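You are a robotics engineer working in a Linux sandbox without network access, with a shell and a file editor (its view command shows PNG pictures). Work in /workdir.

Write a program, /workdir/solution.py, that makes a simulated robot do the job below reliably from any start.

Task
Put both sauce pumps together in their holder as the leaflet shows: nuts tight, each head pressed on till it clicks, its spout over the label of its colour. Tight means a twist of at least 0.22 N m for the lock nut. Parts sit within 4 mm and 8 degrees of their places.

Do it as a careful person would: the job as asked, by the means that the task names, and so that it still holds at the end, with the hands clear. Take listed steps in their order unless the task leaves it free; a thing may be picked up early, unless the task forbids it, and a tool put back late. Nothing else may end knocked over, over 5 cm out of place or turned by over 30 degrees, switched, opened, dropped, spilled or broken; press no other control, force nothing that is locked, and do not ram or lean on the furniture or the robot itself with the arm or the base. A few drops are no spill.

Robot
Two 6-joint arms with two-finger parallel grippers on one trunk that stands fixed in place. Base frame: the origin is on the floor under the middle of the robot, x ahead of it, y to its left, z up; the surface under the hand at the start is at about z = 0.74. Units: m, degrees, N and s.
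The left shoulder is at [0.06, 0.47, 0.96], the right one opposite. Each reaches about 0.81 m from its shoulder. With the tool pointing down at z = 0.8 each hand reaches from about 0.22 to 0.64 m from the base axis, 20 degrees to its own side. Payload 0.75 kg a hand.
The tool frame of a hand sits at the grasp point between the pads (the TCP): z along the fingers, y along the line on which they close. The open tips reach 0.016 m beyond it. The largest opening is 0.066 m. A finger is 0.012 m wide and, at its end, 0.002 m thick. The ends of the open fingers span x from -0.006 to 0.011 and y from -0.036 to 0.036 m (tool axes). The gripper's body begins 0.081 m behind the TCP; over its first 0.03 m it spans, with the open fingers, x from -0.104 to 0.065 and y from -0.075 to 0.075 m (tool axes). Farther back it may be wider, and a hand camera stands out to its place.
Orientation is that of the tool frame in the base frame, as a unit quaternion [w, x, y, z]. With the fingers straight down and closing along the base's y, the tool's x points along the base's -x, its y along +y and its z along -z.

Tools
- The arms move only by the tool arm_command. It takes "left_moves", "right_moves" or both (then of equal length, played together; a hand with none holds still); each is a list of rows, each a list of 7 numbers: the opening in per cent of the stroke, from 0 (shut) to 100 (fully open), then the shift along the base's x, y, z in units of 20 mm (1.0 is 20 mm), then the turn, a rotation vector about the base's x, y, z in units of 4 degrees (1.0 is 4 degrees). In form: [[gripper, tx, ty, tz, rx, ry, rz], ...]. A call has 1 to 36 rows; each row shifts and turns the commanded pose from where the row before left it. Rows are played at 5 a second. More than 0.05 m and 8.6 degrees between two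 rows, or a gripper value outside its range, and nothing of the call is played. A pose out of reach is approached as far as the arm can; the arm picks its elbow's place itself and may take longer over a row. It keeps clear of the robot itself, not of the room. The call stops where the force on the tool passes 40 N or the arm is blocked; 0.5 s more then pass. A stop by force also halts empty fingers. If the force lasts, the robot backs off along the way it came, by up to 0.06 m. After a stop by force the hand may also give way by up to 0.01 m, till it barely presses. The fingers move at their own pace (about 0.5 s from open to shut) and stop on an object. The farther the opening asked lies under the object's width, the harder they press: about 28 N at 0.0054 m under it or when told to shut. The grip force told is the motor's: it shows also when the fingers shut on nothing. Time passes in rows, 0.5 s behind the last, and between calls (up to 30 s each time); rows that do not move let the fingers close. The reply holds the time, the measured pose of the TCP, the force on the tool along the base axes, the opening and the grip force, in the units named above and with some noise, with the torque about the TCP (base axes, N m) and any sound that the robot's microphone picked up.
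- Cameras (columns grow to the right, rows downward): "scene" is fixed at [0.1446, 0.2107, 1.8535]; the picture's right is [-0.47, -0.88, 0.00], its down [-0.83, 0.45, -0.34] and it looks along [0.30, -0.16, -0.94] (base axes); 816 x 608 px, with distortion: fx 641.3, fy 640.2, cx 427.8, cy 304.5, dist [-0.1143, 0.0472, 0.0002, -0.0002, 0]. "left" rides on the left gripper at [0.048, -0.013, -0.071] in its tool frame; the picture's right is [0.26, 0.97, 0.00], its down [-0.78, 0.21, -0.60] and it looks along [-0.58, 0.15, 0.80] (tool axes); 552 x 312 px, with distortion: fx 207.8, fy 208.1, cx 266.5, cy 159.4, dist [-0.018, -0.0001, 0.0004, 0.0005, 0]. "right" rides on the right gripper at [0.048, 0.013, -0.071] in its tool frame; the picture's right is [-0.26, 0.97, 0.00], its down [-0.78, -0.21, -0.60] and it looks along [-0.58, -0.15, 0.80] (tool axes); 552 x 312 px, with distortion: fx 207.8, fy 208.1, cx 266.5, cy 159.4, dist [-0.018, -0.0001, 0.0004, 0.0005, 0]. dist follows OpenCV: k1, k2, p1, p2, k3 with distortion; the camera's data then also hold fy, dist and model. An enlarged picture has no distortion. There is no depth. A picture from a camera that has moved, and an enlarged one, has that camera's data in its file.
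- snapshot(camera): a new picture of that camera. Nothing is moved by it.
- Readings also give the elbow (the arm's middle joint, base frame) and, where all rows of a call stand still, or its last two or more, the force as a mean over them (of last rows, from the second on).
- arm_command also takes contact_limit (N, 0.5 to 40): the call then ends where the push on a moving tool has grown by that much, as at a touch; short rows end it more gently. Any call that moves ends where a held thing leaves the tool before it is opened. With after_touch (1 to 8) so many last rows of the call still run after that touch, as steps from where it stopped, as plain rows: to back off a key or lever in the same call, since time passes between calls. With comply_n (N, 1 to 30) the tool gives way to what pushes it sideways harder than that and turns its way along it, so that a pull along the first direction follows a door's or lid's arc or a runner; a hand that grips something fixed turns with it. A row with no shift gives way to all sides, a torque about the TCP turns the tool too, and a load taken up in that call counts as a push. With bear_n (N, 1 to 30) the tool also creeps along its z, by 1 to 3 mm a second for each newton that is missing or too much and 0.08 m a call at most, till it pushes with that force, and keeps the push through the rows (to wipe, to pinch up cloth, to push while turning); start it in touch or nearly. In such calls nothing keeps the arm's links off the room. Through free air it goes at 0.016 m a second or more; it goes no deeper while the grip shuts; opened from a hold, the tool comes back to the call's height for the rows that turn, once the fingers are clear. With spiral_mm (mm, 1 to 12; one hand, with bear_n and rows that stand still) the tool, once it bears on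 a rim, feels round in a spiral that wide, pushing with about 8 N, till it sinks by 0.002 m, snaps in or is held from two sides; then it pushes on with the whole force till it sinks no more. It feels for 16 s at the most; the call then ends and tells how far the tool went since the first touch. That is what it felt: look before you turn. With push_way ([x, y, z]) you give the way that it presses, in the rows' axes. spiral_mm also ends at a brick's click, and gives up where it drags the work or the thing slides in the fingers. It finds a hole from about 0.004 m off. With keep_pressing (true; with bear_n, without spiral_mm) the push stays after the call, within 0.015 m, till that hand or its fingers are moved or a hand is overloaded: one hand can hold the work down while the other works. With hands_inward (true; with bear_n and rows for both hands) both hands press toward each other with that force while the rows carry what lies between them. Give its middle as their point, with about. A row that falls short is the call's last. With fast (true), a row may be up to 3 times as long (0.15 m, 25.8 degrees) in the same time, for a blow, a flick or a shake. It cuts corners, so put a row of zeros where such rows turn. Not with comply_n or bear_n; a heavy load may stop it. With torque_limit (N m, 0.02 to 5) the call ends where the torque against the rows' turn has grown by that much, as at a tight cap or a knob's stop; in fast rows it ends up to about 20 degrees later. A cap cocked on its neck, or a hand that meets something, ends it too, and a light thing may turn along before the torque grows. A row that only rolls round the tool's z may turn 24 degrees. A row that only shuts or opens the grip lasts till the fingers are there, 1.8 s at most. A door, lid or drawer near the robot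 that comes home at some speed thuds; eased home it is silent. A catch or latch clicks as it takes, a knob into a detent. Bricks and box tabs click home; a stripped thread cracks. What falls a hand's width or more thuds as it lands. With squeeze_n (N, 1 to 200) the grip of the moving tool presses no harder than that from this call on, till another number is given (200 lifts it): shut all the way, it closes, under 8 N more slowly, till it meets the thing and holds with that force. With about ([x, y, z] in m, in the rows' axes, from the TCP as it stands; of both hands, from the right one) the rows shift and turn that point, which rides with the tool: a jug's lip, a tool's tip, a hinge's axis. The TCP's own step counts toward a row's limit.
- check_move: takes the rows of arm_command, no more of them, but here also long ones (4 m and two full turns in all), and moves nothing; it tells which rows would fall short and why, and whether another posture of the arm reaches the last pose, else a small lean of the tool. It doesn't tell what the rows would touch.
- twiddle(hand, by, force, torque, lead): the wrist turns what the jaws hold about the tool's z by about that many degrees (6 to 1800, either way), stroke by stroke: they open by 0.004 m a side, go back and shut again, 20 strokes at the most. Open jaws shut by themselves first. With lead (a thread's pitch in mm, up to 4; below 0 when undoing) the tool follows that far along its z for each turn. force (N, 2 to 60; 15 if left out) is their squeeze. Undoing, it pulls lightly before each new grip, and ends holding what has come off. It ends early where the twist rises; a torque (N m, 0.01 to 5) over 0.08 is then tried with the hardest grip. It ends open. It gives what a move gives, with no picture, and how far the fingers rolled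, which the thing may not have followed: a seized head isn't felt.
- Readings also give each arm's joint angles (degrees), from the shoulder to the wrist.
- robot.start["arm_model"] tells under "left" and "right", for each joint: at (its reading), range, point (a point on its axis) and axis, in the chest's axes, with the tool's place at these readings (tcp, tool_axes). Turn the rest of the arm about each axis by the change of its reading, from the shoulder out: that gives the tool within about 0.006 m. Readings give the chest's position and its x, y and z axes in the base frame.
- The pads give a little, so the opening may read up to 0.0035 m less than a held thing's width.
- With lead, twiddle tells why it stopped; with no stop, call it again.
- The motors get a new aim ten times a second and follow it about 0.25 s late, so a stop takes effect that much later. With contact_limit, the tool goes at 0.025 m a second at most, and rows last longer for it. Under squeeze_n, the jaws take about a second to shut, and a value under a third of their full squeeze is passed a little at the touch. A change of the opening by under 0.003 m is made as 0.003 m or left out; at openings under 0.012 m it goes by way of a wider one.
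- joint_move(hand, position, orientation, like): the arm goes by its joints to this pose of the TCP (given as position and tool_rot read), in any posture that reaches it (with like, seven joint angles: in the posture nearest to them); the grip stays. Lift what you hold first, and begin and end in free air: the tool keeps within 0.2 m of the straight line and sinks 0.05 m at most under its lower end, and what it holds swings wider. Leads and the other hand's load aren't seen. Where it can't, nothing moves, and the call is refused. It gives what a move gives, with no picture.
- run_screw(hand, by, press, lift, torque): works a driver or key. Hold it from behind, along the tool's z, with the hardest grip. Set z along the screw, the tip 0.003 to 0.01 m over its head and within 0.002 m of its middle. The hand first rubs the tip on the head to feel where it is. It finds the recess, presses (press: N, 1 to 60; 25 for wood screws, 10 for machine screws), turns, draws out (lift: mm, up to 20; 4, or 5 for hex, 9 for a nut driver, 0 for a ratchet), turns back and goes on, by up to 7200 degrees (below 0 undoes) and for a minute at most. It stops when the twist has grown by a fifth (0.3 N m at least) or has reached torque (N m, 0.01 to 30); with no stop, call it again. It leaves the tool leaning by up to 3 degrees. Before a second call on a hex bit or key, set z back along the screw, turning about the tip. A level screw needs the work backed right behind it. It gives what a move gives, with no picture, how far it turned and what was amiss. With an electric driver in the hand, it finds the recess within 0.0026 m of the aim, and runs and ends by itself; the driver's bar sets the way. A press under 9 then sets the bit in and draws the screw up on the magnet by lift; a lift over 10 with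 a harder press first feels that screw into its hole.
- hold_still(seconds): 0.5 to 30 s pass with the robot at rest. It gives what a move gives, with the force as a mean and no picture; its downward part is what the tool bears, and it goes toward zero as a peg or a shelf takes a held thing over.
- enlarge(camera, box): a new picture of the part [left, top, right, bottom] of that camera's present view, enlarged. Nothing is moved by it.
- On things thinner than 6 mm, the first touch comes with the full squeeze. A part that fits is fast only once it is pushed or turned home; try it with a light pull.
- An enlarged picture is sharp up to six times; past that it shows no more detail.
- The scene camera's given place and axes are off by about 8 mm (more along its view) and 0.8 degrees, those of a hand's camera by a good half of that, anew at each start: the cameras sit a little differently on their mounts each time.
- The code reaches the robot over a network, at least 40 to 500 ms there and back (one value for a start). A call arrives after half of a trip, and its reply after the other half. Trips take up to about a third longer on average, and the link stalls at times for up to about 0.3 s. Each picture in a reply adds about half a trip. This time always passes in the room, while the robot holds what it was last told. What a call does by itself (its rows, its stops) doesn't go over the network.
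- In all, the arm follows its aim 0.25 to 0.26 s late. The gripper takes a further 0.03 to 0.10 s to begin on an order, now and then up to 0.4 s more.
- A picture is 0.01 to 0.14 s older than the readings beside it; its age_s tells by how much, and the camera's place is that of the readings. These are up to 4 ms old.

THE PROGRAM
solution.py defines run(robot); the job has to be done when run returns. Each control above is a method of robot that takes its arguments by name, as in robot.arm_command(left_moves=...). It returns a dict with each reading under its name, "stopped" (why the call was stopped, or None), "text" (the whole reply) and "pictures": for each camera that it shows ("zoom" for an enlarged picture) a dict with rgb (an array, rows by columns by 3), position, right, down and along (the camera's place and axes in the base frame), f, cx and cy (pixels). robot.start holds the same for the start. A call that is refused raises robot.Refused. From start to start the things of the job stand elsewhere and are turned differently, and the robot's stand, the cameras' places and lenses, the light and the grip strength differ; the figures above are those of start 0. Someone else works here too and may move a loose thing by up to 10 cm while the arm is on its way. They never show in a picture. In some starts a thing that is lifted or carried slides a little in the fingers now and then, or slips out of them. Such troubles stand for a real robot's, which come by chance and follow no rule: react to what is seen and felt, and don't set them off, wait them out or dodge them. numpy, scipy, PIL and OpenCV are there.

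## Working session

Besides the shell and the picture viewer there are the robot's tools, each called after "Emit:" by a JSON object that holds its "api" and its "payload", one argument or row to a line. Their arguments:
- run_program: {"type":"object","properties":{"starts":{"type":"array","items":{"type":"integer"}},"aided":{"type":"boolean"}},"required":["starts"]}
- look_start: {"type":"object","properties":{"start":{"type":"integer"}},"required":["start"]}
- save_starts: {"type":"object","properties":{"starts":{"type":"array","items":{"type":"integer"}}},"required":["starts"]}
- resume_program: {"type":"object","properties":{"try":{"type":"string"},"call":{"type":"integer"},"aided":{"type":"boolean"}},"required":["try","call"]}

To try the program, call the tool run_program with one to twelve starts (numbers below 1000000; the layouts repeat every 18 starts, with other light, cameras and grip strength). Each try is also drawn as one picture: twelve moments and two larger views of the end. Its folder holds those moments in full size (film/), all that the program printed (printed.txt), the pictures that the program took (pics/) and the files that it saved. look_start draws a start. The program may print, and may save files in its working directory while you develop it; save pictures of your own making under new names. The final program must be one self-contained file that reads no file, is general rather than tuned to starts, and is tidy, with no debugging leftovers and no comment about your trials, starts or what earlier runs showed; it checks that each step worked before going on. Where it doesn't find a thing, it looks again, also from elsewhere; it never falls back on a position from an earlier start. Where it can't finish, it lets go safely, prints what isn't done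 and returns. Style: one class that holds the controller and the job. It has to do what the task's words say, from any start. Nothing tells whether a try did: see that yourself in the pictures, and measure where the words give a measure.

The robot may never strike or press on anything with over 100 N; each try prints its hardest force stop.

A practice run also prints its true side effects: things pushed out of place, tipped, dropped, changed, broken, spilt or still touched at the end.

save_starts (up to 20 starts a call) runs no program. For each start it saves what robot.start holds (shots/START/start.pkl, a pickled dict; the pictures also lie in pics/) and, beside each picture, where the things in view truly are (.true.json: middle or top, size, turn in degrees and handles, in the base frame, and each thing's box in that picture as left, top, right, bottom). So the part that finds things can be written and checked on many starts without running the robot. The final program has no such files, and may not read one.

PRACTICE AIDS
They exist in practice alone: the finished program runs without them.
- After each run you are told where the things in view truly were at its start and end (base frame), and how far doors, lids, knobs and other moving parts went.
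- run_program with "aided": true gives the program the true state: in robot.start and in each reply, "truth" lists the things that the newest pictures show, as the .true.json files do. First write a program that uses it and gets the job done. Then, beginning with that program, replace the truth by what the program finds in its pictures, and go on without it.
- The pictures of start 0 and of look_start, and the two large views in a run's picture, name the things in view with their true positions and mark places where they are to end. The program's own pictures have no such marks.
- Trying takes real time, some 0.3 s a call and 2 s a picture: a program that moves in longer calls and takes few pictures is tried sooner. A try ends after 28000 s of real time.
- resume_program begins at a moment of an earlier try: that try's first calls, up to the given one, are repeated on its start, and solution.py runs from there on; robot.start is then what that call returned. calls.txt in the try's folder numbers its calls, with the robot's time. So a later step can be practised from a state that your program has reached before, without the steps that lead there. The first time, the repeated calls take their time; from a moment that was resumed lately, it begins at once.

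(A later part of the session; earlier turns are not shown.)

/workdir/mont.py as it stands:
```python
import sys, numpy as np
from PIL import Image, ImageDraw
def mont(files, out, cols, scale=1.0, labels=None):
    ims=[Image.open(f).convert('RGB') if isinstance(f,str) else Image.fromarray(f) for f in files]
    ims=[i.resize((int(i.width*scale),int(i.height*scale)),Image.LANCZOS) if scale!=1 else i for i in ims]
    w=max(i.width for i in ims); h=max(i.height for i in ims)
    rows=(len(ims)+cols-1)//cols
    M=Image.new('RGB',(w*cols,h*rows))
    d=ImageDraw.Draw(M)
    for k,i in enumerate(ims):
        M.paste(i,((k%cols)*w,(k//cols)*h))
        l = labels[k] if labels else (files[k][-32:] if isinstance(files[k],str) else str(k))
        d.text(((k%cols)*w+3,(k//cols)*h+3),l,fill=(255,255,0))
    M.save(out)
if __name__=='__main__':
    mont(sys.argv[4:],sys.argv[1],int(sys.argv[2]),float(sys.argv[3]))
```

```bash
cd /workdir; python3 - <<'EOF'
import json,pickle,os,numpy as np
np.set_printoptions(precision=2,suppress=True)
for s in sorted(map(int,os.listdir('shots'))):
    st=pickle.load(open(f'shots/{s}/start.pkl','rb'))
    T={}
    for c in ['scene','left','right']:
        t=json.load(open(f'shots/{s}/pics/000_{c}.true.json'))
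        for o in t['things']:
            T[(o['name'],tuple(o['centre']))]=o
    p=st['pictures']
    def f(n): return ' '.join('(%.2f,%.2f,%d)'%(k[1][0],k[1][1],T[k]['yaw']) for k in sorted(T) if n in k[0])
    print(s,s%18,'cam',p['scene']['position'],p['scene']['f'],p['scene']['rgb'].shape[:2],p['left']['f'],p['left']['rgb'].shape[:2],'H',f('holder'),'J',f('sauce jar'),'C',f('cover'),'B',f('barrel')[:16],'P',f('plunger'), 'HD',f('head'))
print(set(k[0] for k in T))
EOF
```

```text
0 0 cam [0.14 0.21 1.85] 641.3 (608, 816) 207.8 (312, 552) H (0.42,0.01,85) J (0.53,0.26,-92) (0.56,0.40,143) C (0.37,0.26,179) (0.39,0.40,-92) B (0.54,-0.26,-90) P (0.54,-0.33,-90) (0.57,-0.42,-75) HD 
1 1 cam [ 0.17 -0.45  1.76] 483.7 (608, 816) 207.8 (312, 552) H (0.53,0.07,73) J (0.55,0.48,-87) (0.56,0.34,-87) C (0.41,0.34,-87) (0.44,0.45,6) B (0.58,-0.21,-90) P (0.57,-0.30,142) (0.60,-0.40,-100) HD 
2 2 cam [-0.18  0.56  1.54] 629.2 (608, 816) 207.8 (312, 552) H (0.40,-0.00,-6) J (0.51,0.25,-98) (0.53,0.39,-98) C (0.36,0.27,-98) (0.36,0.40,-100) B (0.52,-0.19,-88) P (0.54,-0.42,-32) (0.55,-0.36,-166) HD 
3 3 cam [-0.13  0.6   2.01] 703.9 (608, 816) 207.8 (312, 552) H (0.44,0.05,24) J (0.55,0.32,-88) (0.58,0.43,-176) C (0.36,0.48,109) (0.38,0.32,94) B (0.58,-0.21,-90) P (0.58,-0.34,-90) (0.60,-0.43,-125) HD 
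4 4 cam [0.2  0.57 1.79] 559.1 (608, 816) 207.8 (312, 552) H (0.47,0.06,-21) J (0.57,0.45,-17) (0.60,0.32,-105) C (0.43,0.44,-92) (0.46,0.30,117) B (0.58,-0.21,-90) P (0.52,-0.42,-77) (0.62,-0.40,-179) HD 
5 5 cam [-0.44  0.62  1.71] 754.5 (608, 816) 207.8 (312, 552) H (0.45,0.02,-90) J (0.47,0.40,-90) (0.51,0.29,-90) C (0.34,0.43,-29) (0.36,0.29,-90) B (0.54,-0.19,-89) P (0.50,-0.49,132) (0.52,-0.36,-27) HD 
6 6 cam [ 0.04 -0.04  1.89] 710.5 (608, 816) 207.8 (312, 552) H (0.40,-0.01,-167) J (0.52,0.26,-85) (0.53,0.39,65) C (0.34,0.25,111) (0.35,0.40,-175) B (0.54,-0.26,-90) P (0.52,-0.37,146) (0.54,-0.33,-90) HD 
7 7 cam [0.15 0.02 1.9 ] 691.2 (608, 816) 207.8 (312, 552) H (0.39,-0.00,-165) J (0.50,0.38,-93) (0.51,0.24,35) C (0.34,0.25,-93) (0.38,0.38,-161) B (0.54,-0.26,-90) P (0.54,-0.33,-90) (0.56,-0.47,-131) HD 
8 8 cam [-0.85  0.73  1.81] 754.5 (608, 816) 207.8 (312, 552) H (0.45,0.02,107) J (0.54,0.28,-95) (0.54,0.41,-157) C (0.39,0.29,-95) (0.40,0.42,-95) B (0.54,-0.26,-90) P (0.48,-0.48,-144) (0.56,-0.41,45) HD 
9 9 cam [-0.12  0.5   2.04] 754.5 (608, 816) 207.8 (312, 552) H (0.39,0.01,-101) J (0.55,0.27,-89) (0.58,0.41,-16) C (0.40,0.38,179) (0.40,0.27,-89) B (0.54,-0.26,-90) P (0.53,-0.47,-105) (0.57,-0.40,145) HD 
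10 10 cam [ 0.14 -0.52  1.77] 507.9 (608, 816) 207.8 (312, 552) H (0.48,0.02,97) J (0.51,0.42,-48) (0.53,0.30,-84) C (0.36,0.42,-84) (0.38,0.28,-84) B (0.54,-0.26,-90) P (0.54,-0.45,-81) (0.57,-0.33,150) HD 
11 11 cam [ 0.2  -0.47  1.76] 519.2 (608, 816) 207.8 (312, 552) H (0.50,0.07,-88) J (0.51,0.49,54) (0.59,0.35,-133) C (0.38,0.46,-94) (0.42,0.34,-85) B (0.58,-0.21,-90) P (0.56,-0.28,41) (0.61,-0.41,-63) HD 
12 12 cam [0.25 0.11 1.88] 668.8 (608, 816) 207.8 (312, 552) H (0.48,0.07,24) J (0.54,0.45,-85) (0.57,0.34,1) C (0.39,0.43,-85) (0.40,0.30,-85) B (0.54,-0.21,-90) P (0.52,-0.32,79) (0.56,-0.37,163) HD 
13 13 cam [0.02 0.45 1.74] 630.6 (608, 816) 207.8 (312, 552) H (0.47,-0.05,84) J (0.55,0.24,-10) (0.55,0.36,-87) C (0.37,0.22,18) (0.40,0.36,-87) B (0.54,-0.31,-90) P (0.50,-0.52,-19) (0.57,-0.43,22) HD 
14 14 cam [-0.09 -0.03  2.24] 754.5 (608, 816) 207.8 (312, 552) H (0.44,0.02,92) J (0.54,0.27,-95) (0.58,0.39,163) C (0.37,0.44,-5) (0.39,0.28,-95) B (0.54,-0.26,-90) P (0.51,-0.46,-3) (0.56,-0.48,123) HD 
15 15 cam [0.14 0.22 1.93] 637.1 (608, 816) 207.8 (312, 552) H (0.50,0.06,84) J (0.53,0.33,179) (0.55,0.44,-90) C (0.40,0.45,-159) (0.40,0.30,-90) B (0.58,-0.21,-90) P (0.59,-0.42,158) (0.62,-0.29,86) HD 
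16 16 cam [-0.4  -0.44  1.17] 702.5 (608, 816) 207.8 (312, 552) H (0.38,0.01,-26) J (0.47,0.27,-117) (0.53,0.42,-98) C (0.32,0.30,-6) (0.38,0.44,-10) B (0.54,-0.26,-90) P (0.54,-0.39,-90) (0.57,-0.47,83) HD 
17 17 cam [0.22 0.22 1.87] 681.4 (608, 816) 207.8 (312, 552) H (0.48,0.10,6) J (0.53,0.33,-26) (0.59,0.49,171) C (0.39,0.48,107) (0.40,0.34,-91) B (0.57,-0.21,-91) P (0.57,-0.28,-91) (0.58,-0.37,110) HD 
18 0 cam [0.18 0.23 1.86] 639.8 (608, 816) 207.8 (312, 552) H (0.42,0.01,85) J (0.53,0.26,-92) (0.56,0.40,143) C (0.37,0.26,179) (0.39,0.40,-92) B (0.54,-0.26,-90) P (0.54,-0.33,-90) (0.57,-0.42,-75) HD 
19 1 cam [-0.24  0.62  1.92] 754.5 (608, 816) 207.8 (312, 552) H (0.53,0.07,73) J (0.55,0.48,-87) (0.56,0.34,-87) C (0.41,0.34,-87) (0.44,0.45,6) B (0.58,-0.21,-90) P (0.57,-0.30,142) (0.60,-0.40,-100) HD 
20 2 cam [ 0.2  -0.04  1.96] 676.8 (608, 816) 207.8 (312, 552) H (0.40,-0.00,-6) J (0.51,0.25,-99) (0.53,0.39,-99) C (0.36,0.27,-99) (0.36,0.40,-101) B (0.52,-0.19,-88) P (0.54,-0.42,-32) (0.55,-0.36,-166) HD 
26 8 cam [0.27 0.3  1.88] 511.4 (608, 816) 207.8 (312, 552) H (0.45,0.02,107) J (0.54,0.28,-95) (0.54,0.41,-157) C (0.39,0.29,-95) (0.40,0.42,-95) B (0.54,-0.26,-90) P (0.48,-0.48,-144) (0.56,-0.41,45) HD 
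34 16 cam [-0.21 -0.49  1.49] 599.9 (608, 816) 207.8 (312, 552) H (0.38,0.01,-26) J (0.47,0.27,-117) (0.53,0.42,-98) C (0.32,0.30,-6) (0.38,0.44,-10) B (0.54,-0.26,-90) P (0.54,-0.39,-90) (0.57,-0.47,83) HD 
36 0 cam [-0.28 -0.49  1.43] 754.5 (608, 816) 207.8 (312, 552) H (0.42,0.01,85) J (0.53,0.26,-92) (0.56,0.40,143) C (0.37,0.26,179) (0.39,0.40,-92) B (0.54,-0.26,-90) P (0.54,-0.33,-90) (0.57,-0.42,-75) HD 
44 8 cam [0.07 0.4  1.76] 542.1 (608, 816) 207.8 (312, 552) H (0.45,0.02,107) J (0.54,0.28,-95) (0.54,0.41,-157) C (0.39,0.29,-95) (0.40,0.42,-95) B (0.54,-0.26,-90) P (0.48,-0.48,-144) (0.56,-0.41,45) HD 
52 16 cam [0.11 0.1  1.86] 680.0 (608, 816) 207.8 (312, 552) H (0.38,0.01,-26) J (0.47,0.27,-117) (0.53,0.42,-98) C (0.32,0.30,-6) (0.38,0.44,-10) B (0.54,-0.26,-90) P (0.54,-0.39,-90) (0.57,-0.47,83) HD 
1000 10 cam [ 0.22 -0.    1.93] 681.3 (608, 816) 207.8 (312, 552) H (0.48,0.02,97) J (0.51,0.42,-48) (0.53,0.30,-84) C (0.36,0.42,-84) (0.38,0.28,-84) B (0.54,-0.26,-90) P (0.54,-0.45,-81) (0.57,-0.33,150) HD 
2005 7 cam [0.07 0.1  1.86] 676.3 (608, 816) 207.8 (312, 552) H (0.39,-0.00,-165) J (0.50,0.38,-93) (0.52,0.24,35) C (0.34,0.25,-93) (0.38,0.38,-161) B (0.54,-0.26,-90) P (0.54,-0.33,-90) (0.56,-0.47,-131) HD 
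3007 1 cam [-0.14  0.5   2.05] 754.5 (608, 816) 207.8 (312, 552) H (0.53,0.07,73) J (0.55,0.48,-87) (0.56,0.34,-87) C (0.41,0.34,-87) (0.44,0.45,6) B (0.58,-0.21,-90) P (0.57,-0.30,142) (0.60,-0.40,-100) HD 
54321 15 cam [-0.33 -0.47  1.35] 704.6 (608, 816) 207.8 (312, 552) H (0.50,0.06,84) J (0.53,0.33,179) (0.55,0.44,-90) C (0.40,0.45,-159) (0.40,0.30,-90) B (0.58,-0.21,-90) P (0.59,-0.42,158) (0.62,-0.29,86) HD 
{'pump barrel', 'sauce pump holder', 'return spring', 'valve ball', 'portion collar', 'lock nut', 'square sauce jar', 'jar cover', 'pump plunger'}
```

```bash
cd /workdir; cat > solution.py <<'EOF'
import numpy as np, pickle, time, os, sys
def run(robot):
    print(os.getcwd(), sys.version, os.cpu_count())
    t0=time.time()
    def show(r):
        print('real %.2f'%(time.time()-t0), {k:(v if k!='pictures' else {c:p['rgb'].shape for c,p in v.items()}) for k,v in r.items() if k not in ('truth','text')})
        print(r['text'][:1500]); print()
    r=robot.arm_command(left_moves=[[100,0,1.5,0.3,0,0,0]]*8, right_moves=[[100,0.3,-0.2,-0.6,0,0,0]]*8); show(r)
    r=robot.hold_still(seconds=1); show(r)
    r=robot.snapshot(camera='right'); show(r)
    r=robot.snapshot(camera='left'); print(time.time()-t0)
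    r=robot.enlarge(camera='right', box=[0,0,552,312]); show(r); print({k:v for k,v in r['pictures']['zoom'].items() if k!='rgb'})
    r=robot.enlarge(camera='right', box=[150,0,400,200]); print(time.time()-t0); print({k:v for k,v in r['pictures']['zoom'].items() if k!='rgb'}, r['pictures']['zoom']['rgb'].shape)
    r=robot.enlarge(camera='left', box=[150,0,400,200]); print(time.time()-t0)
    r=robot.check_move(right_moves=[[100,20,0,0,0,0,0]]); show(r)
    r=robot.check_move(right_moves=[[100,2,0,0,0,0,0]]); show(r)
    r=robot.arm_command(right_moves=[[0,0,0,0,0,0,0]]); show(r)
    r=robot.enlarge(camera='right', box=[150,50,400,250]); print(time.time()-t0)
EOF
```

```text
(no output)
```

Emit:
{"api": "run_program", "payload": {
  "starts": [0]
}}

```text
start 0: the program ran to its end; ended at 9 s after 11 calls; force stops 0; side effects: none; picture: runs/004_start0/film.png
truly, at the start (base frame, m): sauce pump holder middle [0.422, 0.013, 0.787], turned 85.0 degrees; square sauce jar middle [0.562, 0.402, 0.8], turned 143.0 degrees; jar cover middle [0.388, 0.397, 0.76], turned -92.0 degrees; pump barrel middle [0.535, -0.191, 0.808], turned -90.0 degrees; pump plunger middle [0.535, -0.326, 0.795], turned -90.0 degrees; return spring middle [0.46, -0.191, 0.775], turned -90.0 degrees; valve ball middle [0.39, -0.191, 0.753], turned -90.0 degrees; portion collar middle [0.315, -0.191, 0.752], turned -90.0 degrees; square sauce jar middle [0.533, 0.255, 0.8], turned -92.0 degrees; jar cover middle [0.368, 0.261, 0.76], turned 179.0 degrees; pump barrel middle [0.535, -0.256, 0.808], turned -90.0 degrees; pump plunger middle [0.572, -0.416, 0.795], turned -75.0 degrees; return spring middle [0.46, -0.256, 0.775], turned -90.0 degrees; valve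 ball middle [0.39, -0.256, 0.753], turned -90.0 degrees; portion collar middle [0.315, -0.256, 0.752], turned -90.0 degrees; lock nut middle [0.45, -0.313, 0.757], turned -90.0 degrees
truly, at the end (base frame, m): sauce pump holder middle [0.422, 0.013, 0.787], turned 85.0 degrees; square sauce jar middle [0.562, 0.402, 0.8], turned 143.0 degrees; jar cover middle [0.388, 0.397, 0.76], turned -92.0 degrees; pump barrel middle [0.535, -0.191, 0.808], turned -90.0 degrees; pump plunger middle [0.535, -0.326, 0.795], turned -90.0 degrees; return spring middle [0.46, -0.191, 0.775], turned -90.0 degrees; valve ball middle [0.39, -0.191, 0.753], turned -90.0 degrees; portion collar middle [0.315, -0.191, 0.752], turned -90.0 degrees; square sauce jar middle [0.533, 0.255, 0.8], turned -92.0 degrees; jar cover middle [0.368, 0.261, 0.76], turned 179.0 degrees; pump barrel middle [0.535, -0.256, 0.808], turned -90.0 degrees; pump plunger middle [0.572, -0.416, 0.795], turned -75.0 degrees; return spring middle [0.46, -0.256, 0.775], turned -90.0 degrees; valve ball middle [0.39, -0.256, 0.753], turned -90.0 degrees; portion collar middle [0.315, -0.256, 0.752], turned -90.0 degrees; lock nut middle [0.45, -0.313, 0.757], turned -90.0 degrees
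 1.0732]), 'right': array([ 2.538e-01,  9.673e-01, -9.000e-04]), 'down': array([ 0.7796, -0.204 ,  0.5921]), 'along': array([ 0.5726, -0.1511, -0.8058]), 'f': 321.9, 'cx': 262.6, 'cy': 251.3, 'age_s': 0.03} (315, 552, 3)
7.150489330291748
real 7.55 {'stopped': None, 'right hand would fall short': 'row 1 (row 1: the arm is stretched; short by 0.208 m and 0.0 degrees; no clear posture reaches the last pose from here)', 'pictures': {}}
right hand would fall short: row 1 (row 1: the arm is stretched; short by 0.208 m and 0.0 degrees; no clear posture reaches the last pose from here)

real 7.81 {'stopped': None, 'every row is in reach': '', 'pictures': {}}
every row is in reach

real 8.93 {'stopped': None, 't': 8.5, 'left_position': [0.3427, 0.3239, 1.0396], 'left_tool_rot': [-0.008, 0.002, 1.0, 0.003], 'left_force': [2.6, -0.7, 0.7], 'left_mean force': [2.4, -1.44, 0.04], 'left_wrist_torque': [-0.05, -0.05, -0.01], 'left_grip_width': 0.066, 'left_finger_force': 0.0, 'left_joint angles': [27.2, -7.0, 0.0, 101.9, 0.1, 86.1, 27.0], 'left_elbow': [0.0801, 0.46, 1.2649], 'right_position': [0.3857, -0.2751, 1.0022], 'right_tool_rot': [-0.003, -0.002, 1.0, 0.0], 'right_force': [0.6, 0.7, 2.1], 'right_mean force': [0.34, 0.44, 1.22], 'right_wrist_torque': [-0.03, 0.1, -0.02], 'right_grip_width': 0.0, 'right_finger_force': 21.5, 'right_joint angles': [30.8, 4.9, 0.0, 95.0, 0.2, 80.4, 30.5], 'right_elbow': [0.1331, -0.426, 1.2542], "right joints allow a turn about the tool's z of": [140.0, -200.0], 'chest position': [0.0001, 0.0001, 0.9598], 'chest axes': [[1.0, 0.0, 0.0], [0.0, 1.0, 0.0], [0.0, 0.0, 1.0]], 'pictures': {}}
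t: 8.5
left_position: [0.3427, 0.3239, 1.0396]
left_tool_rot: [-0.008, 0.002, 1.0, 0.003]
left_force: [2.6, -0.7, 0.7]
left_mean force: [2.4, -1.44, 0.04]
left_wrist_torque: [-0.05, -0.05, -0.01]
left_grip_width: 0.066
left_finger_force: 0.0
left_joint angles: [27.2, -7.0, 0.0, 101.9, 0.1, 86.1, 27.0]
left_elbow: [0.0801, 0.46, 1.2649]
right_position: [0.3857, -0.2751, 1.0022]
right_tool_rot: [-0.003, -0.002, 1.0, 0.0]
right_force: [0.6, 0.7, 2.1]
right_mean force: [0.34, 0.44, 1.22]
right_wrist_torque: [-0.03, 0.1, -0.02]
right_grip_width: 0.0
right_finger_force: 21.5
right_joint angles: [30.8, 4.9, 0.0, 95.0, 0.2, 80.4, 30.5]
right_elbow: [0.1331, -0.426, 1.2542]
right joints allow a turn about the tool's z of: [140.0, -200.0]
chest position: [0.0001, 0.0001, 0.9598]
chest axes: [[1.0, 0.0, 0.0], [0.0, 1.0, 0.0], [0.0, 0.0, 1.0]]

9.495866775512695
```

```bash
cd /workdir; grep -v '^left_\|^right_\|^chest' runs/004_start0/printed.txt | cut -c1-1100 | head -30; ls runs/004_start0/pics runs/004_start0; cat runs/004_start0/calls.txt; python3 mont.py v/a.png 2 1.4 runs/004_start0/pics/00[1-9]*.png runs/004_start0/pics/01*.png
```

```text
/workdir/runs/004_start0 3.13.15 (main, Aug  5 2026, 12:25:43) [GCC 15.3.0] 2
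real 1.94 {'stopped': None, 't': 2.3, 'left_position': [0.3438, 0.3235, 1.04], 'left_tool_rot': [-0.007, 0.002, 1.0, 0.003], 'left_force': [3.9, -1.8, 0.0], 'left_wrist_torque': [-0.01, -0.09, -0.02], 'left_grip_width': 0.066, 'left_finger_force': 0.1, 'left_joint angles': [27.3, -6.9, 0.0, 101.7, 0.1, 86.0, 27.0], 'left_elbow': [0.0809, 0.459, 1.265], 'right_position': [0.3856, -0.2744, 1.0037], 'right_tool_rot': [-0.002, -0.002, 1.0, 0.0], 'right_force': [0.4, 0.4, 1.0], 'right_wrist_torque': [-0.08, 0.08, -0.03], 'right_grip_width': 0.066, 'right_finger_force': 0.1, 'right_joint angles': [30.9, 4.8, 0.0, 94.9, 0.2, 80.5, 30.7], 'right_elbow': [0.133, -0.4271, 1.254], "left joints allow a turn about the tool's z of": [200.0, -140.0], "right joints allow a turn about the tool's z of": [140.0, -200.0], 'chest position': [0.0001, 0.0001, 0.9598], 'chest axes': [[1.0, 0.0, 0.0], [0.0, 1.0, 0.0], [0.0, 0.0, 1.0]], 'pictures': {}}
t: 2.3
left joints allow a turn about the tool's z of: [200.0, -140.0]
right joints allow a turn about the tool's z of: [140.0, -200.0]

real 3.33 {'stopped': None, 't': 4.2, 'left_position': [0.3433, 0.3237, 1.0397], 'left_tool_rot': [-0.008, 0.002, 1.0, 0.003], 'left_force': [3.5, -1.5, -0.2], 'left_mean force': [3.13, -1.49, 0.52], 'left_wrist_torque': [0.0, -0.09, 0.01], 'left_grip_width': 0.066, 'left_finger_force': 0.0, 'left_joint angles': [27.3, -6.9, 0.0, 101.8, 0.1, 86.0, 27.0], 'left_elbow': [0.0809, 0.459, 1.265], 'right_position': [0.3855, -0.2744, 1.0032], 'right_tool_rot': [-0.002, -0.002, 1.0, 0.0], 'right_force': [0.3, -0.1, 2.0], 'right_mean force': [0.13, 0.29, 1.82], 'right_wrist_torque': [-0.03, 0.11, 0.0], 'right_grip_width': 0.066, 'right_finger_force': 0.0, 'right_joint angles': [30.9, 4.9, 0.0, 94.9, 0.2, 80.4, 30.7], 'right_elbow':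 [0.1331, -0.426, 1.2542], 'chest position': [0.0001, 0.0001, 0.9598], 'chest axes': [[1.0, 0.0, 0.0], [0.0, 1.0, 0.0], [0.0, 0.0, 1.0]], 'pictures': {}}
t: 4.2

real 4.07 {'stopped': None, 'taken': '', 'pictures': {'right': (312, 552, 3)}}
taken

4.766654014587402
real 5.49 {'stopped': None, '0.95 times; it has an f, cx and cy of its own': '', 'pictures': {'zoom': (315, 552, 3)}}
0.95 times; it has an f, cx and cy of its own

{'position': array([ 0.3376, -0.2621,  1.0732]), 'right': array([ 2.538e-01,  9.673e-01, -7.000e-04]), 'down': array([ 0.7795, -0.204 ,  0.5922]), 'along': array([ 0.5727, -0.151 , -0.8057]), 'f': 197.9, 'cx': 266.4, 'cy': 160.9, 'age_s': 0.022}
6.501168727874756
{'position': array([ 0.3376, -0.2621,  1.0732]), 'right': array([ 2.538e-01,  9.673e-01, -9.000e-04]), 'down': array([ 0.7796, -0.204 ,  0.5921]), 'along': array([ 0.5726, -0.1511, -0.8058]), 'f': 321.9, 'cx': 262.6, 'cy': 251.3, 'age_s': 0.03} (315, 552, 3)
7.150489330291748
real 7.55 {'stopped': None, 'right hand would fall short': 'row 1 (row 1: the arm is stretched; short by 0.208 m and 0.0 degrees; no clear posture reaches the last pose from here)', 'pictures': {}}
right hand would fall short: row 1 (row 1: the arm is stretched; short by 0.208 m and 0.0 degrees; no clear posture reaches the last pose from here)

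real 7.81 {'stopped': None, 'every row is in reach': '', 'pictures': {}}
every row is in reach

real 8.93 {'stopped': None, 't': 8.5, 'left_position': [0.3427, 0.3239, 1.0396], 'left_tool_rot': [-0.008, 0.002, 1.0, 0.003], 'left_force': [2.6, -0.7, 0.7], 'left_mean force': [2.4, -1.44, 0.04], 'left_wrist_torque': [-0.05, -0.05, -0.01], 'left_grip_width': 0.066, 'left_finger_force': 0.0, 'left_joint angles': [27.2, -7.0, 0.0, 101.9, 0.1, 86.1, 27.0], 'left_elbow': [0.0801, 0.46, 1.2649], 'right_position': [0.3857, -0.2751, 1.0022], 'right_tool_rot': [-0.003, -0.002, 1.0, 0.0], 'right_force': [0.6, 0.7, 2.1], 'right_mean force': [0.34, 0.44, 1.22], 'right_wrist_torque': [-0.03, 0.1, -0.02], 'right_grip_width': 0.0, 'right_finger_force': 21.5, 'right_joint angles': [30.8, 4.9, 0.0, 95.0, 0.2, 80.4, 30.5], 'right_elbow': [0.1331, -0.426, 1.2542], "right joints allow a turn about the tool's z of": [140.0, -200.0], 'chest position': [0.0001, 0.0001, 0.9598], 'chest axes': [[1.0, 0.0, 0.0], [0.0, 1.0, 0.0], [0.0, 0.0, 1.0]], 'pictures': {}}
t: 8.5
right joints allow a turn about the tool's z of: [140.0, -200.0]

runs/004_start0:
calls.txt
film
film.png
pics
printed.txt
solution.py

runs/004_start0/pics:
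000_left.json
000_left.png
000_right.json
000_right.png
000_scene.json
000_scene.png
003_right.json
003_right.png
004_left.json
004_left.png
005_zoom.json
005_zoom.png
007_zoom.json
007_zoom.png
008_zoom.json
008_zoom.png
012_zoom.json
012_zoom.png
1 2.3 s arm_command
2 4.2 s hold_still
3 4.5 s snapshot
4 4.9 s snapshot
5 5.4 s enlarge
6 5.9 s enlarge
7 6.3 s enlarge
8 6.8 s check_move
9 7.1 s check_move
10 8.5 s arm_command
11 8.8 s enlarge
```

View /workdir/v/a.png

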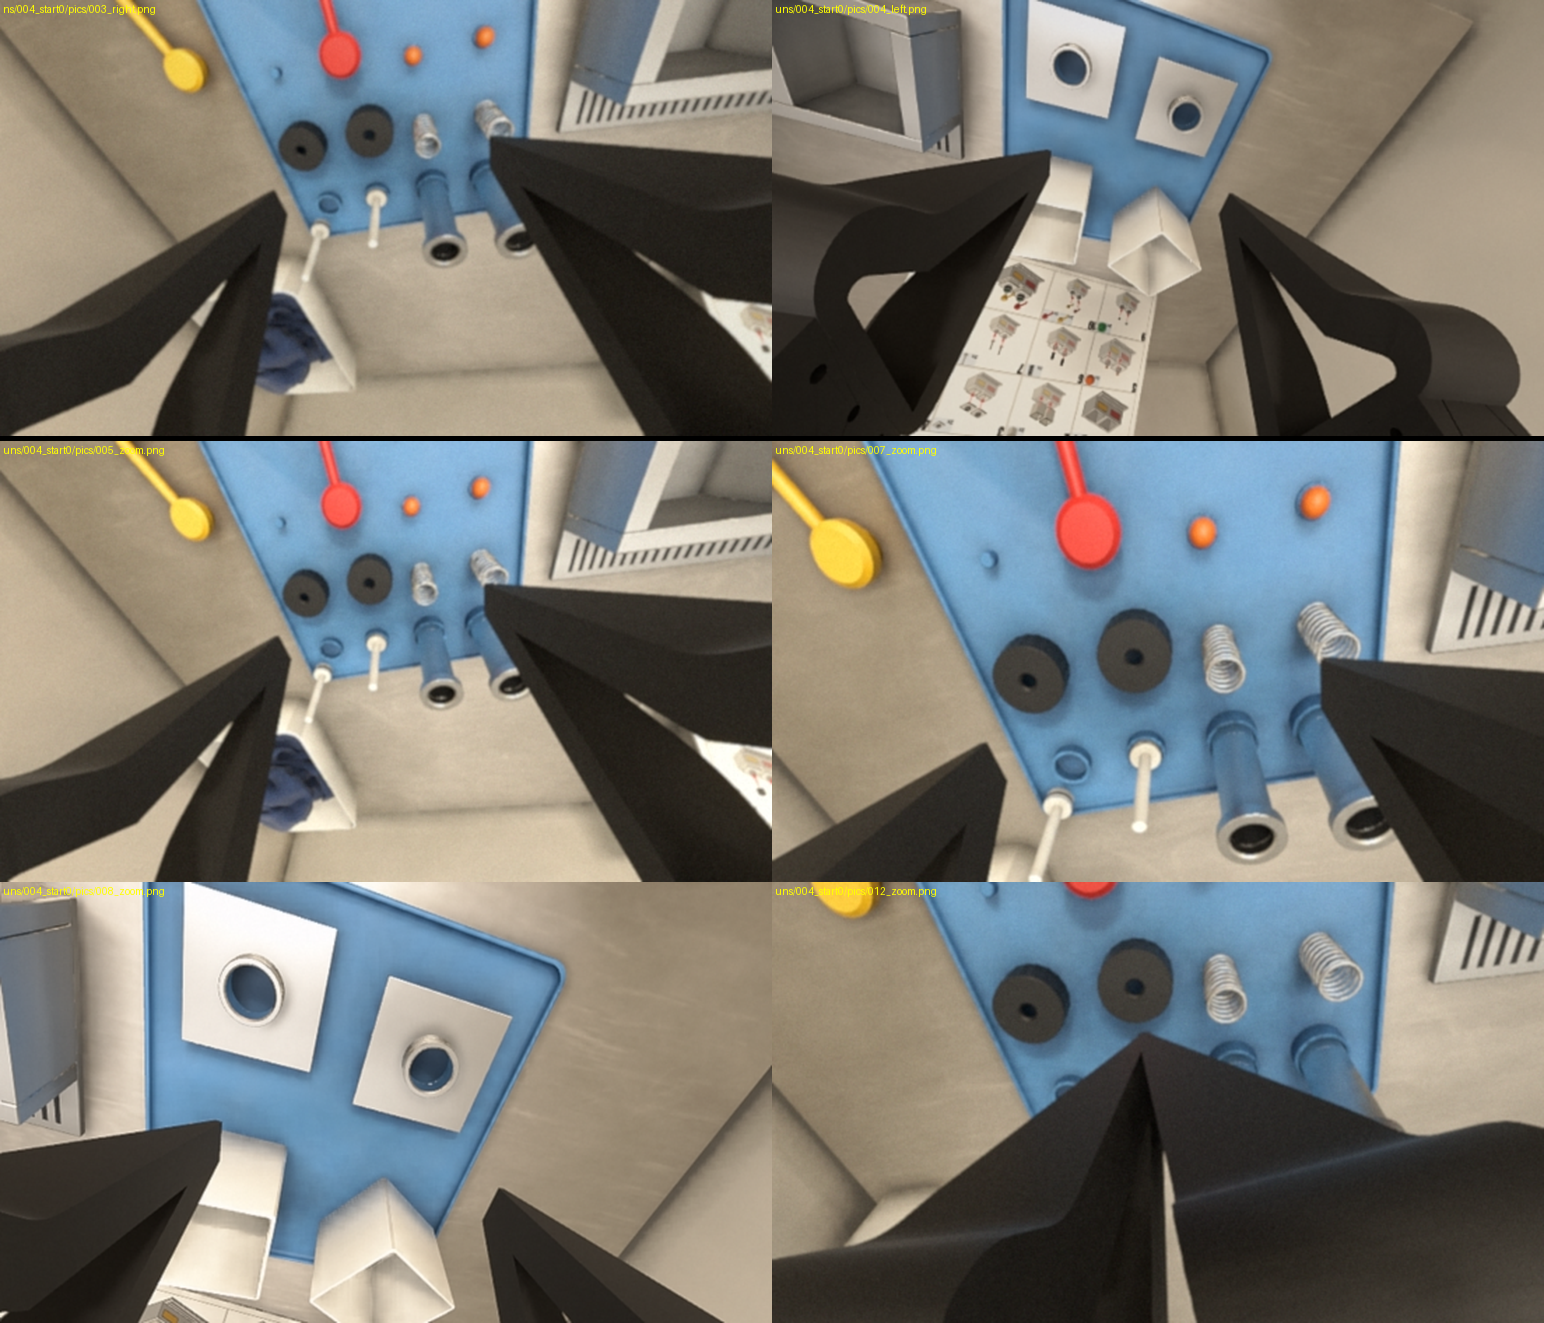

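```bash
cd /workdir; cat > solution.py <<'EOF'
import numpy as np, pickle, time, os, sys
from scipy.spatial.transform import Rotation as Rot
np.set_printoptions(precision=1,suppress=True,linewidth=200)
def run(robot):
    p0=np.array(robot.start['right_position'])
    cmd=p0.copy()
    def mv(d,n=1,pad=0,**kw):
        nonlocal cmd
        d=np.array(d,float)
        rows=[[100,*(d/n/20),0,0,0]]*n+[[100,0,0,0,0,0,0]]*pad
        r=robot.arm_command(right_moves=[[float(x) for x in q] for q in rows],**kw)
        cmd=cmd+d/1000
        q=r['right_tool_rot']; R=Rot.from_quat([q[1],q[2],q[3],q[0]])*Rot.from_quat([0,1,0,0]).inv()
        print('%.1f'%r['t'],d,n,pad,'err',(np.array(r['right_position'])-cmd)*1000,'rot',np.degrees(R.as_rotvec()),'F',r['right_force'],r['right_joint angles'],r['stopped'])
    mv([100,100,-140],8)
    for i in range(4): mv([0,0,0],1)
    mv([0,0,0],10)
    mv([0,0,0],20)
    for i in range(8): mv([1,0,0])
    for i in range(8): mv([-1,0,0])
    for i in range(8): mv([0,1,0])
    for i in range(8): mv([0,-1,0])
    for i in range(8): mv([0,0,-1])
    for i in range(8): mv([0,0,1])
    for d in ([0,0,20],[0,0,-20],[20,0,0],[-20,0,0],[0,20,0],[0,-20,0],[0,150,0],[0,0,50],[0,0,-50]):
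        mv(d,4); mv([0,0,0],5)
EOF
```

```text
(no output)
```

Emit:
{"api": "run_program", "payload": {
  "starts": [0],
  "aided": true
}}

```text
start 0: the program ran to its end; ended at 94 s after 73 calls; force stops 0; side effects: none; picture: runs/005_start0/film.png
truly, at the start (base frame, m): sauce pump holder middle [0.422, 0.013, 0.787], turned 85.0 degrees; square sauce jar middle [0.562, 0.402, 0.8], turned 143.0 degrees; jar cover middle [0.388, 0.397, 0.76], turned -92.0 degrees; pump barrel middle [0.535, -0.191, 0.808], turned -90.0 degrees; pump plunger middle [0.535, -0.326, 0.795], turned -90.0 degrees; return spring middle [0.46, -0.191, 0.775], turned -90.0 degrees; valve ball middle [0.39, -0.191, 0.753], turned -90.0 degrees; portion collar middle [0.315, -0.191, 0.752], turned -90.0 degrees; square sauce jar middle [0.533, 0.255, 0.8], turned -92.0 degrees; jar cover middle [0.368, 0.261, 0.76], turned 179.0 degrees; pump barrel middle [0.535, -0.256, 0.808], turned -90.0 degrees; pump plunger middle [0.572, -0.416, 0.795], turned -75.0 degrees; return spring middle [0.46, -0.256, 0.775], turned -90.0 degrees; valve ball middle [0.39, -0.256, 0.753], turned -90.0 degrees; portion collar middle [0.315, -0.256, 0.752], turned -90.0 degrees; lock nut middle [0.45, -0.313, 0.757], turned -90.0 degrees
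truly, at the end (base frame, m): sauce pump holder middle [0.422, 0.013, 0.787], turned 85.0 degrees; square sauce jar middle [0.562, 0.402, 0.8], turned 143.0 degrees; jar cover middle [0.388, 0.397, 0.76], turned -92.0 degrees; pump barrel middle [0.535, -0.191, 0.808], turned -90.0 degrees; pump plunger middle [0.535, -0.326, 0.795], turned -90.0 degrees; return spring middle [0.46, -0.191, 0.775], turned -90.0 degrees; valve ball middle [0.39, -0.191, 0.753], turned -90.0 degrees; portion collar middle [0.315, -0.191, 0.752], turned -90.0 degrees; square sauce jar middle [0.533, 0.255, 0.8], turned -92.0 degrees; jar cover middle [0.368, 0.261, 0.76], turned 179.0 degrees; pump barrel middle [0.535, -0.256, 0.808], turned -90.0 degrees; pump plunger middle [0.572, -0.416, 0.795], turned -75.0 degrees; return spring middle [0.46, -0.256, 0.775], turned -90.0 degrees; valve ball middle [0.39, -0.256, 0.753], turned -90.0 degrees; portion collar middle [0.315, -0.256, 0.752], turned -90.0 degrees; lock nut middle [0.45, -0.313, 0.757], turned -90.0 degrees
0. 1.] 1 0 err [ -2.9  -1.6 -11.2] rot [-1.3  1.4  0.1] F [-0.8, -0.8, -1.3] [40.8, 31.2, 0.0, 66.9, 0.0, 83.8, 40.6] None
65.0 [ 0.  0. 20.] 4 0 err [ -2.   -0.9 -13.2] rot [-1.3  1.5  0.1] F [0.1, -1.1, -1.5] [40.8, 31.2, 0.0, 63.5, 0.0, 87.4, 40.6] None
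66.8 [0. 0. 0.] 5 0 err [ -1.8  -1.  -12.4] rot [-1.3  1.5  0.1] F [-0.2, -0.5, -1.5] [40.8, 31.1, 0.0, 63.4, 0.0, 87.5, 40.6] None
68.4 [  0.   0. -20.] 4 0 err [-0.5  0.4 -4.7] rot [-0.7  0.8  0.1] F [2.6, 2.6, 1.1] [40.8, 31.1, 0.0, 65.8, 0.0, 84.2, 40.6] None
70.3 [0. 0. 0.] 5 0 err [-0.6  0.2 -5. ] rot [-0.7  0.8  0.1] F [3.6, 0.9, 0.9] [40.8, 31.1, 0.0, 65.8, 0.0, 84.2, 40.6] None
72.0 [20.  0.  0.] 4 0 err [-3.1 -1.1 -2.3] rot [-0.5  0.6  0.1] F [-4.5, -3.5, -1.4] [39.4, 33.8, 0.0, 60.7, 0.0, 86.3, 39.2] None
73.8 [0. 0. 0.] 5 0 err [-2.4 -0.8 -2.4] rot [-0.5  0.6  0.1] F [-5.0, -3.6, -0.8] [39.4, 34.0, 0.0, 60.4, 0.0, 86.4, 39.2] None
75.4 [-20.   0.   0.] 4 0 err [  0.1  -2.1 -11.7] rot [-1.3  1.5  0.2] F [5.6, 3.9, -0.2] [40.6, 31.8, 0.0, 66.0, 0.0, 84.2, 40.3] None
77.2 [0. 0. 0.] 5 0 err [ -0.1  -2.2 -11.7] rot [-1.3  1.5  0.2] F [4.9, 3.5, 1.1] [40.6, 31.7, 0.0, 66.1, 0.0, 84.2, 40.3] None
78.9 [ 0. 20.  0.] 4 0 err [-2.2 -3.  -2.2] rot [-0.5  0.6  0.3] F [-4.6, -3.9, -1.2] [42.3, 33.1, 0.0, 61.8, 0.0, 85.9, 42.0] None
80.8 [0. 0. 0.] 5 0 err [-1.8 -2.3 -2.2] rot [-0.5  0.6  0.2] F [-4.4, -3.7, -1.1] [42.4, 33.3, 0.0, 61.6, 0.0, 85.9, 42.1] None
82.4 [  0. -20.   0.] 4 0 err [ -1.9   0.9 -11.6] rot [-1.3  1.5  0.1] F [4.8, 5.0, 0.4] [41.0, 31.9, 0.0, 65.9, 0.0, 84.3, 40.8] None
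84.2 [0. 0. 0.] 5 0 err [ -2.    0.7 -11.5] rot [-1.3  1.5  0.1] F [4.4, 3.7, -0.2] [40.9, 31.8, 0.0, 65.9, 0.0, 84.2, 40.8] None
85.8 [  0. 150.   0.] 4 0 err [ -2.1 -47.3  -6.7] rot [-1.   0.8  0.3] F [-2.1, -3.5, -0.8] [48.7, 58.6, 0.0, 15.5, 0.0, 107.2, 48.4] None
87.7 [0. 0. 0.] 5 0 err [ -1.7 -46.7  -4.4] rot [-0.6  0.5  0.3] F [-1.1, -2.4, 1.0] [48.7, 58.7, 0.0, 14.8, 0.0, 107.4, 48.4] None
88.7 [ 0.  0. 50.] 4 0 err [ -1.7 -46.7 -54.4] rot [-0.6  0.5  0.3] F [-1.0, -1.8, 0.4] [48.7, 59.0, 0.0, 14.1, 0.0, 107.8, 48.4] None
90.5 [0. 0. 0.] 5 0 err [ -1.7 -46.7 -54.4] rot [-0.7  0.5  0.3] F [0.1, 0.1, 0.4] [48.7, 59.0, 0.0, 14.0, 0.0, 107.8, 48.4] None
92.2 [  0.   0. -50.] 4 0 err [ -3.5 -48.4 -67.4] rot [-1.8  1.5  0.3] F [6.0, 7.0, 0.3] [48.7, 53.9, 0.0, 36.3, 0.0, 92.1, 48.4] None
94.0 [0. 0. 0.] 5 0 err [ -3.7 -48.6 -67.6] rot [-1.7  1.5  0.3] F [5.0, 5.6, -1.3] [48.7, 53.7, 0.0, 36.7, 0.0, 91.9, 48.4] None
```

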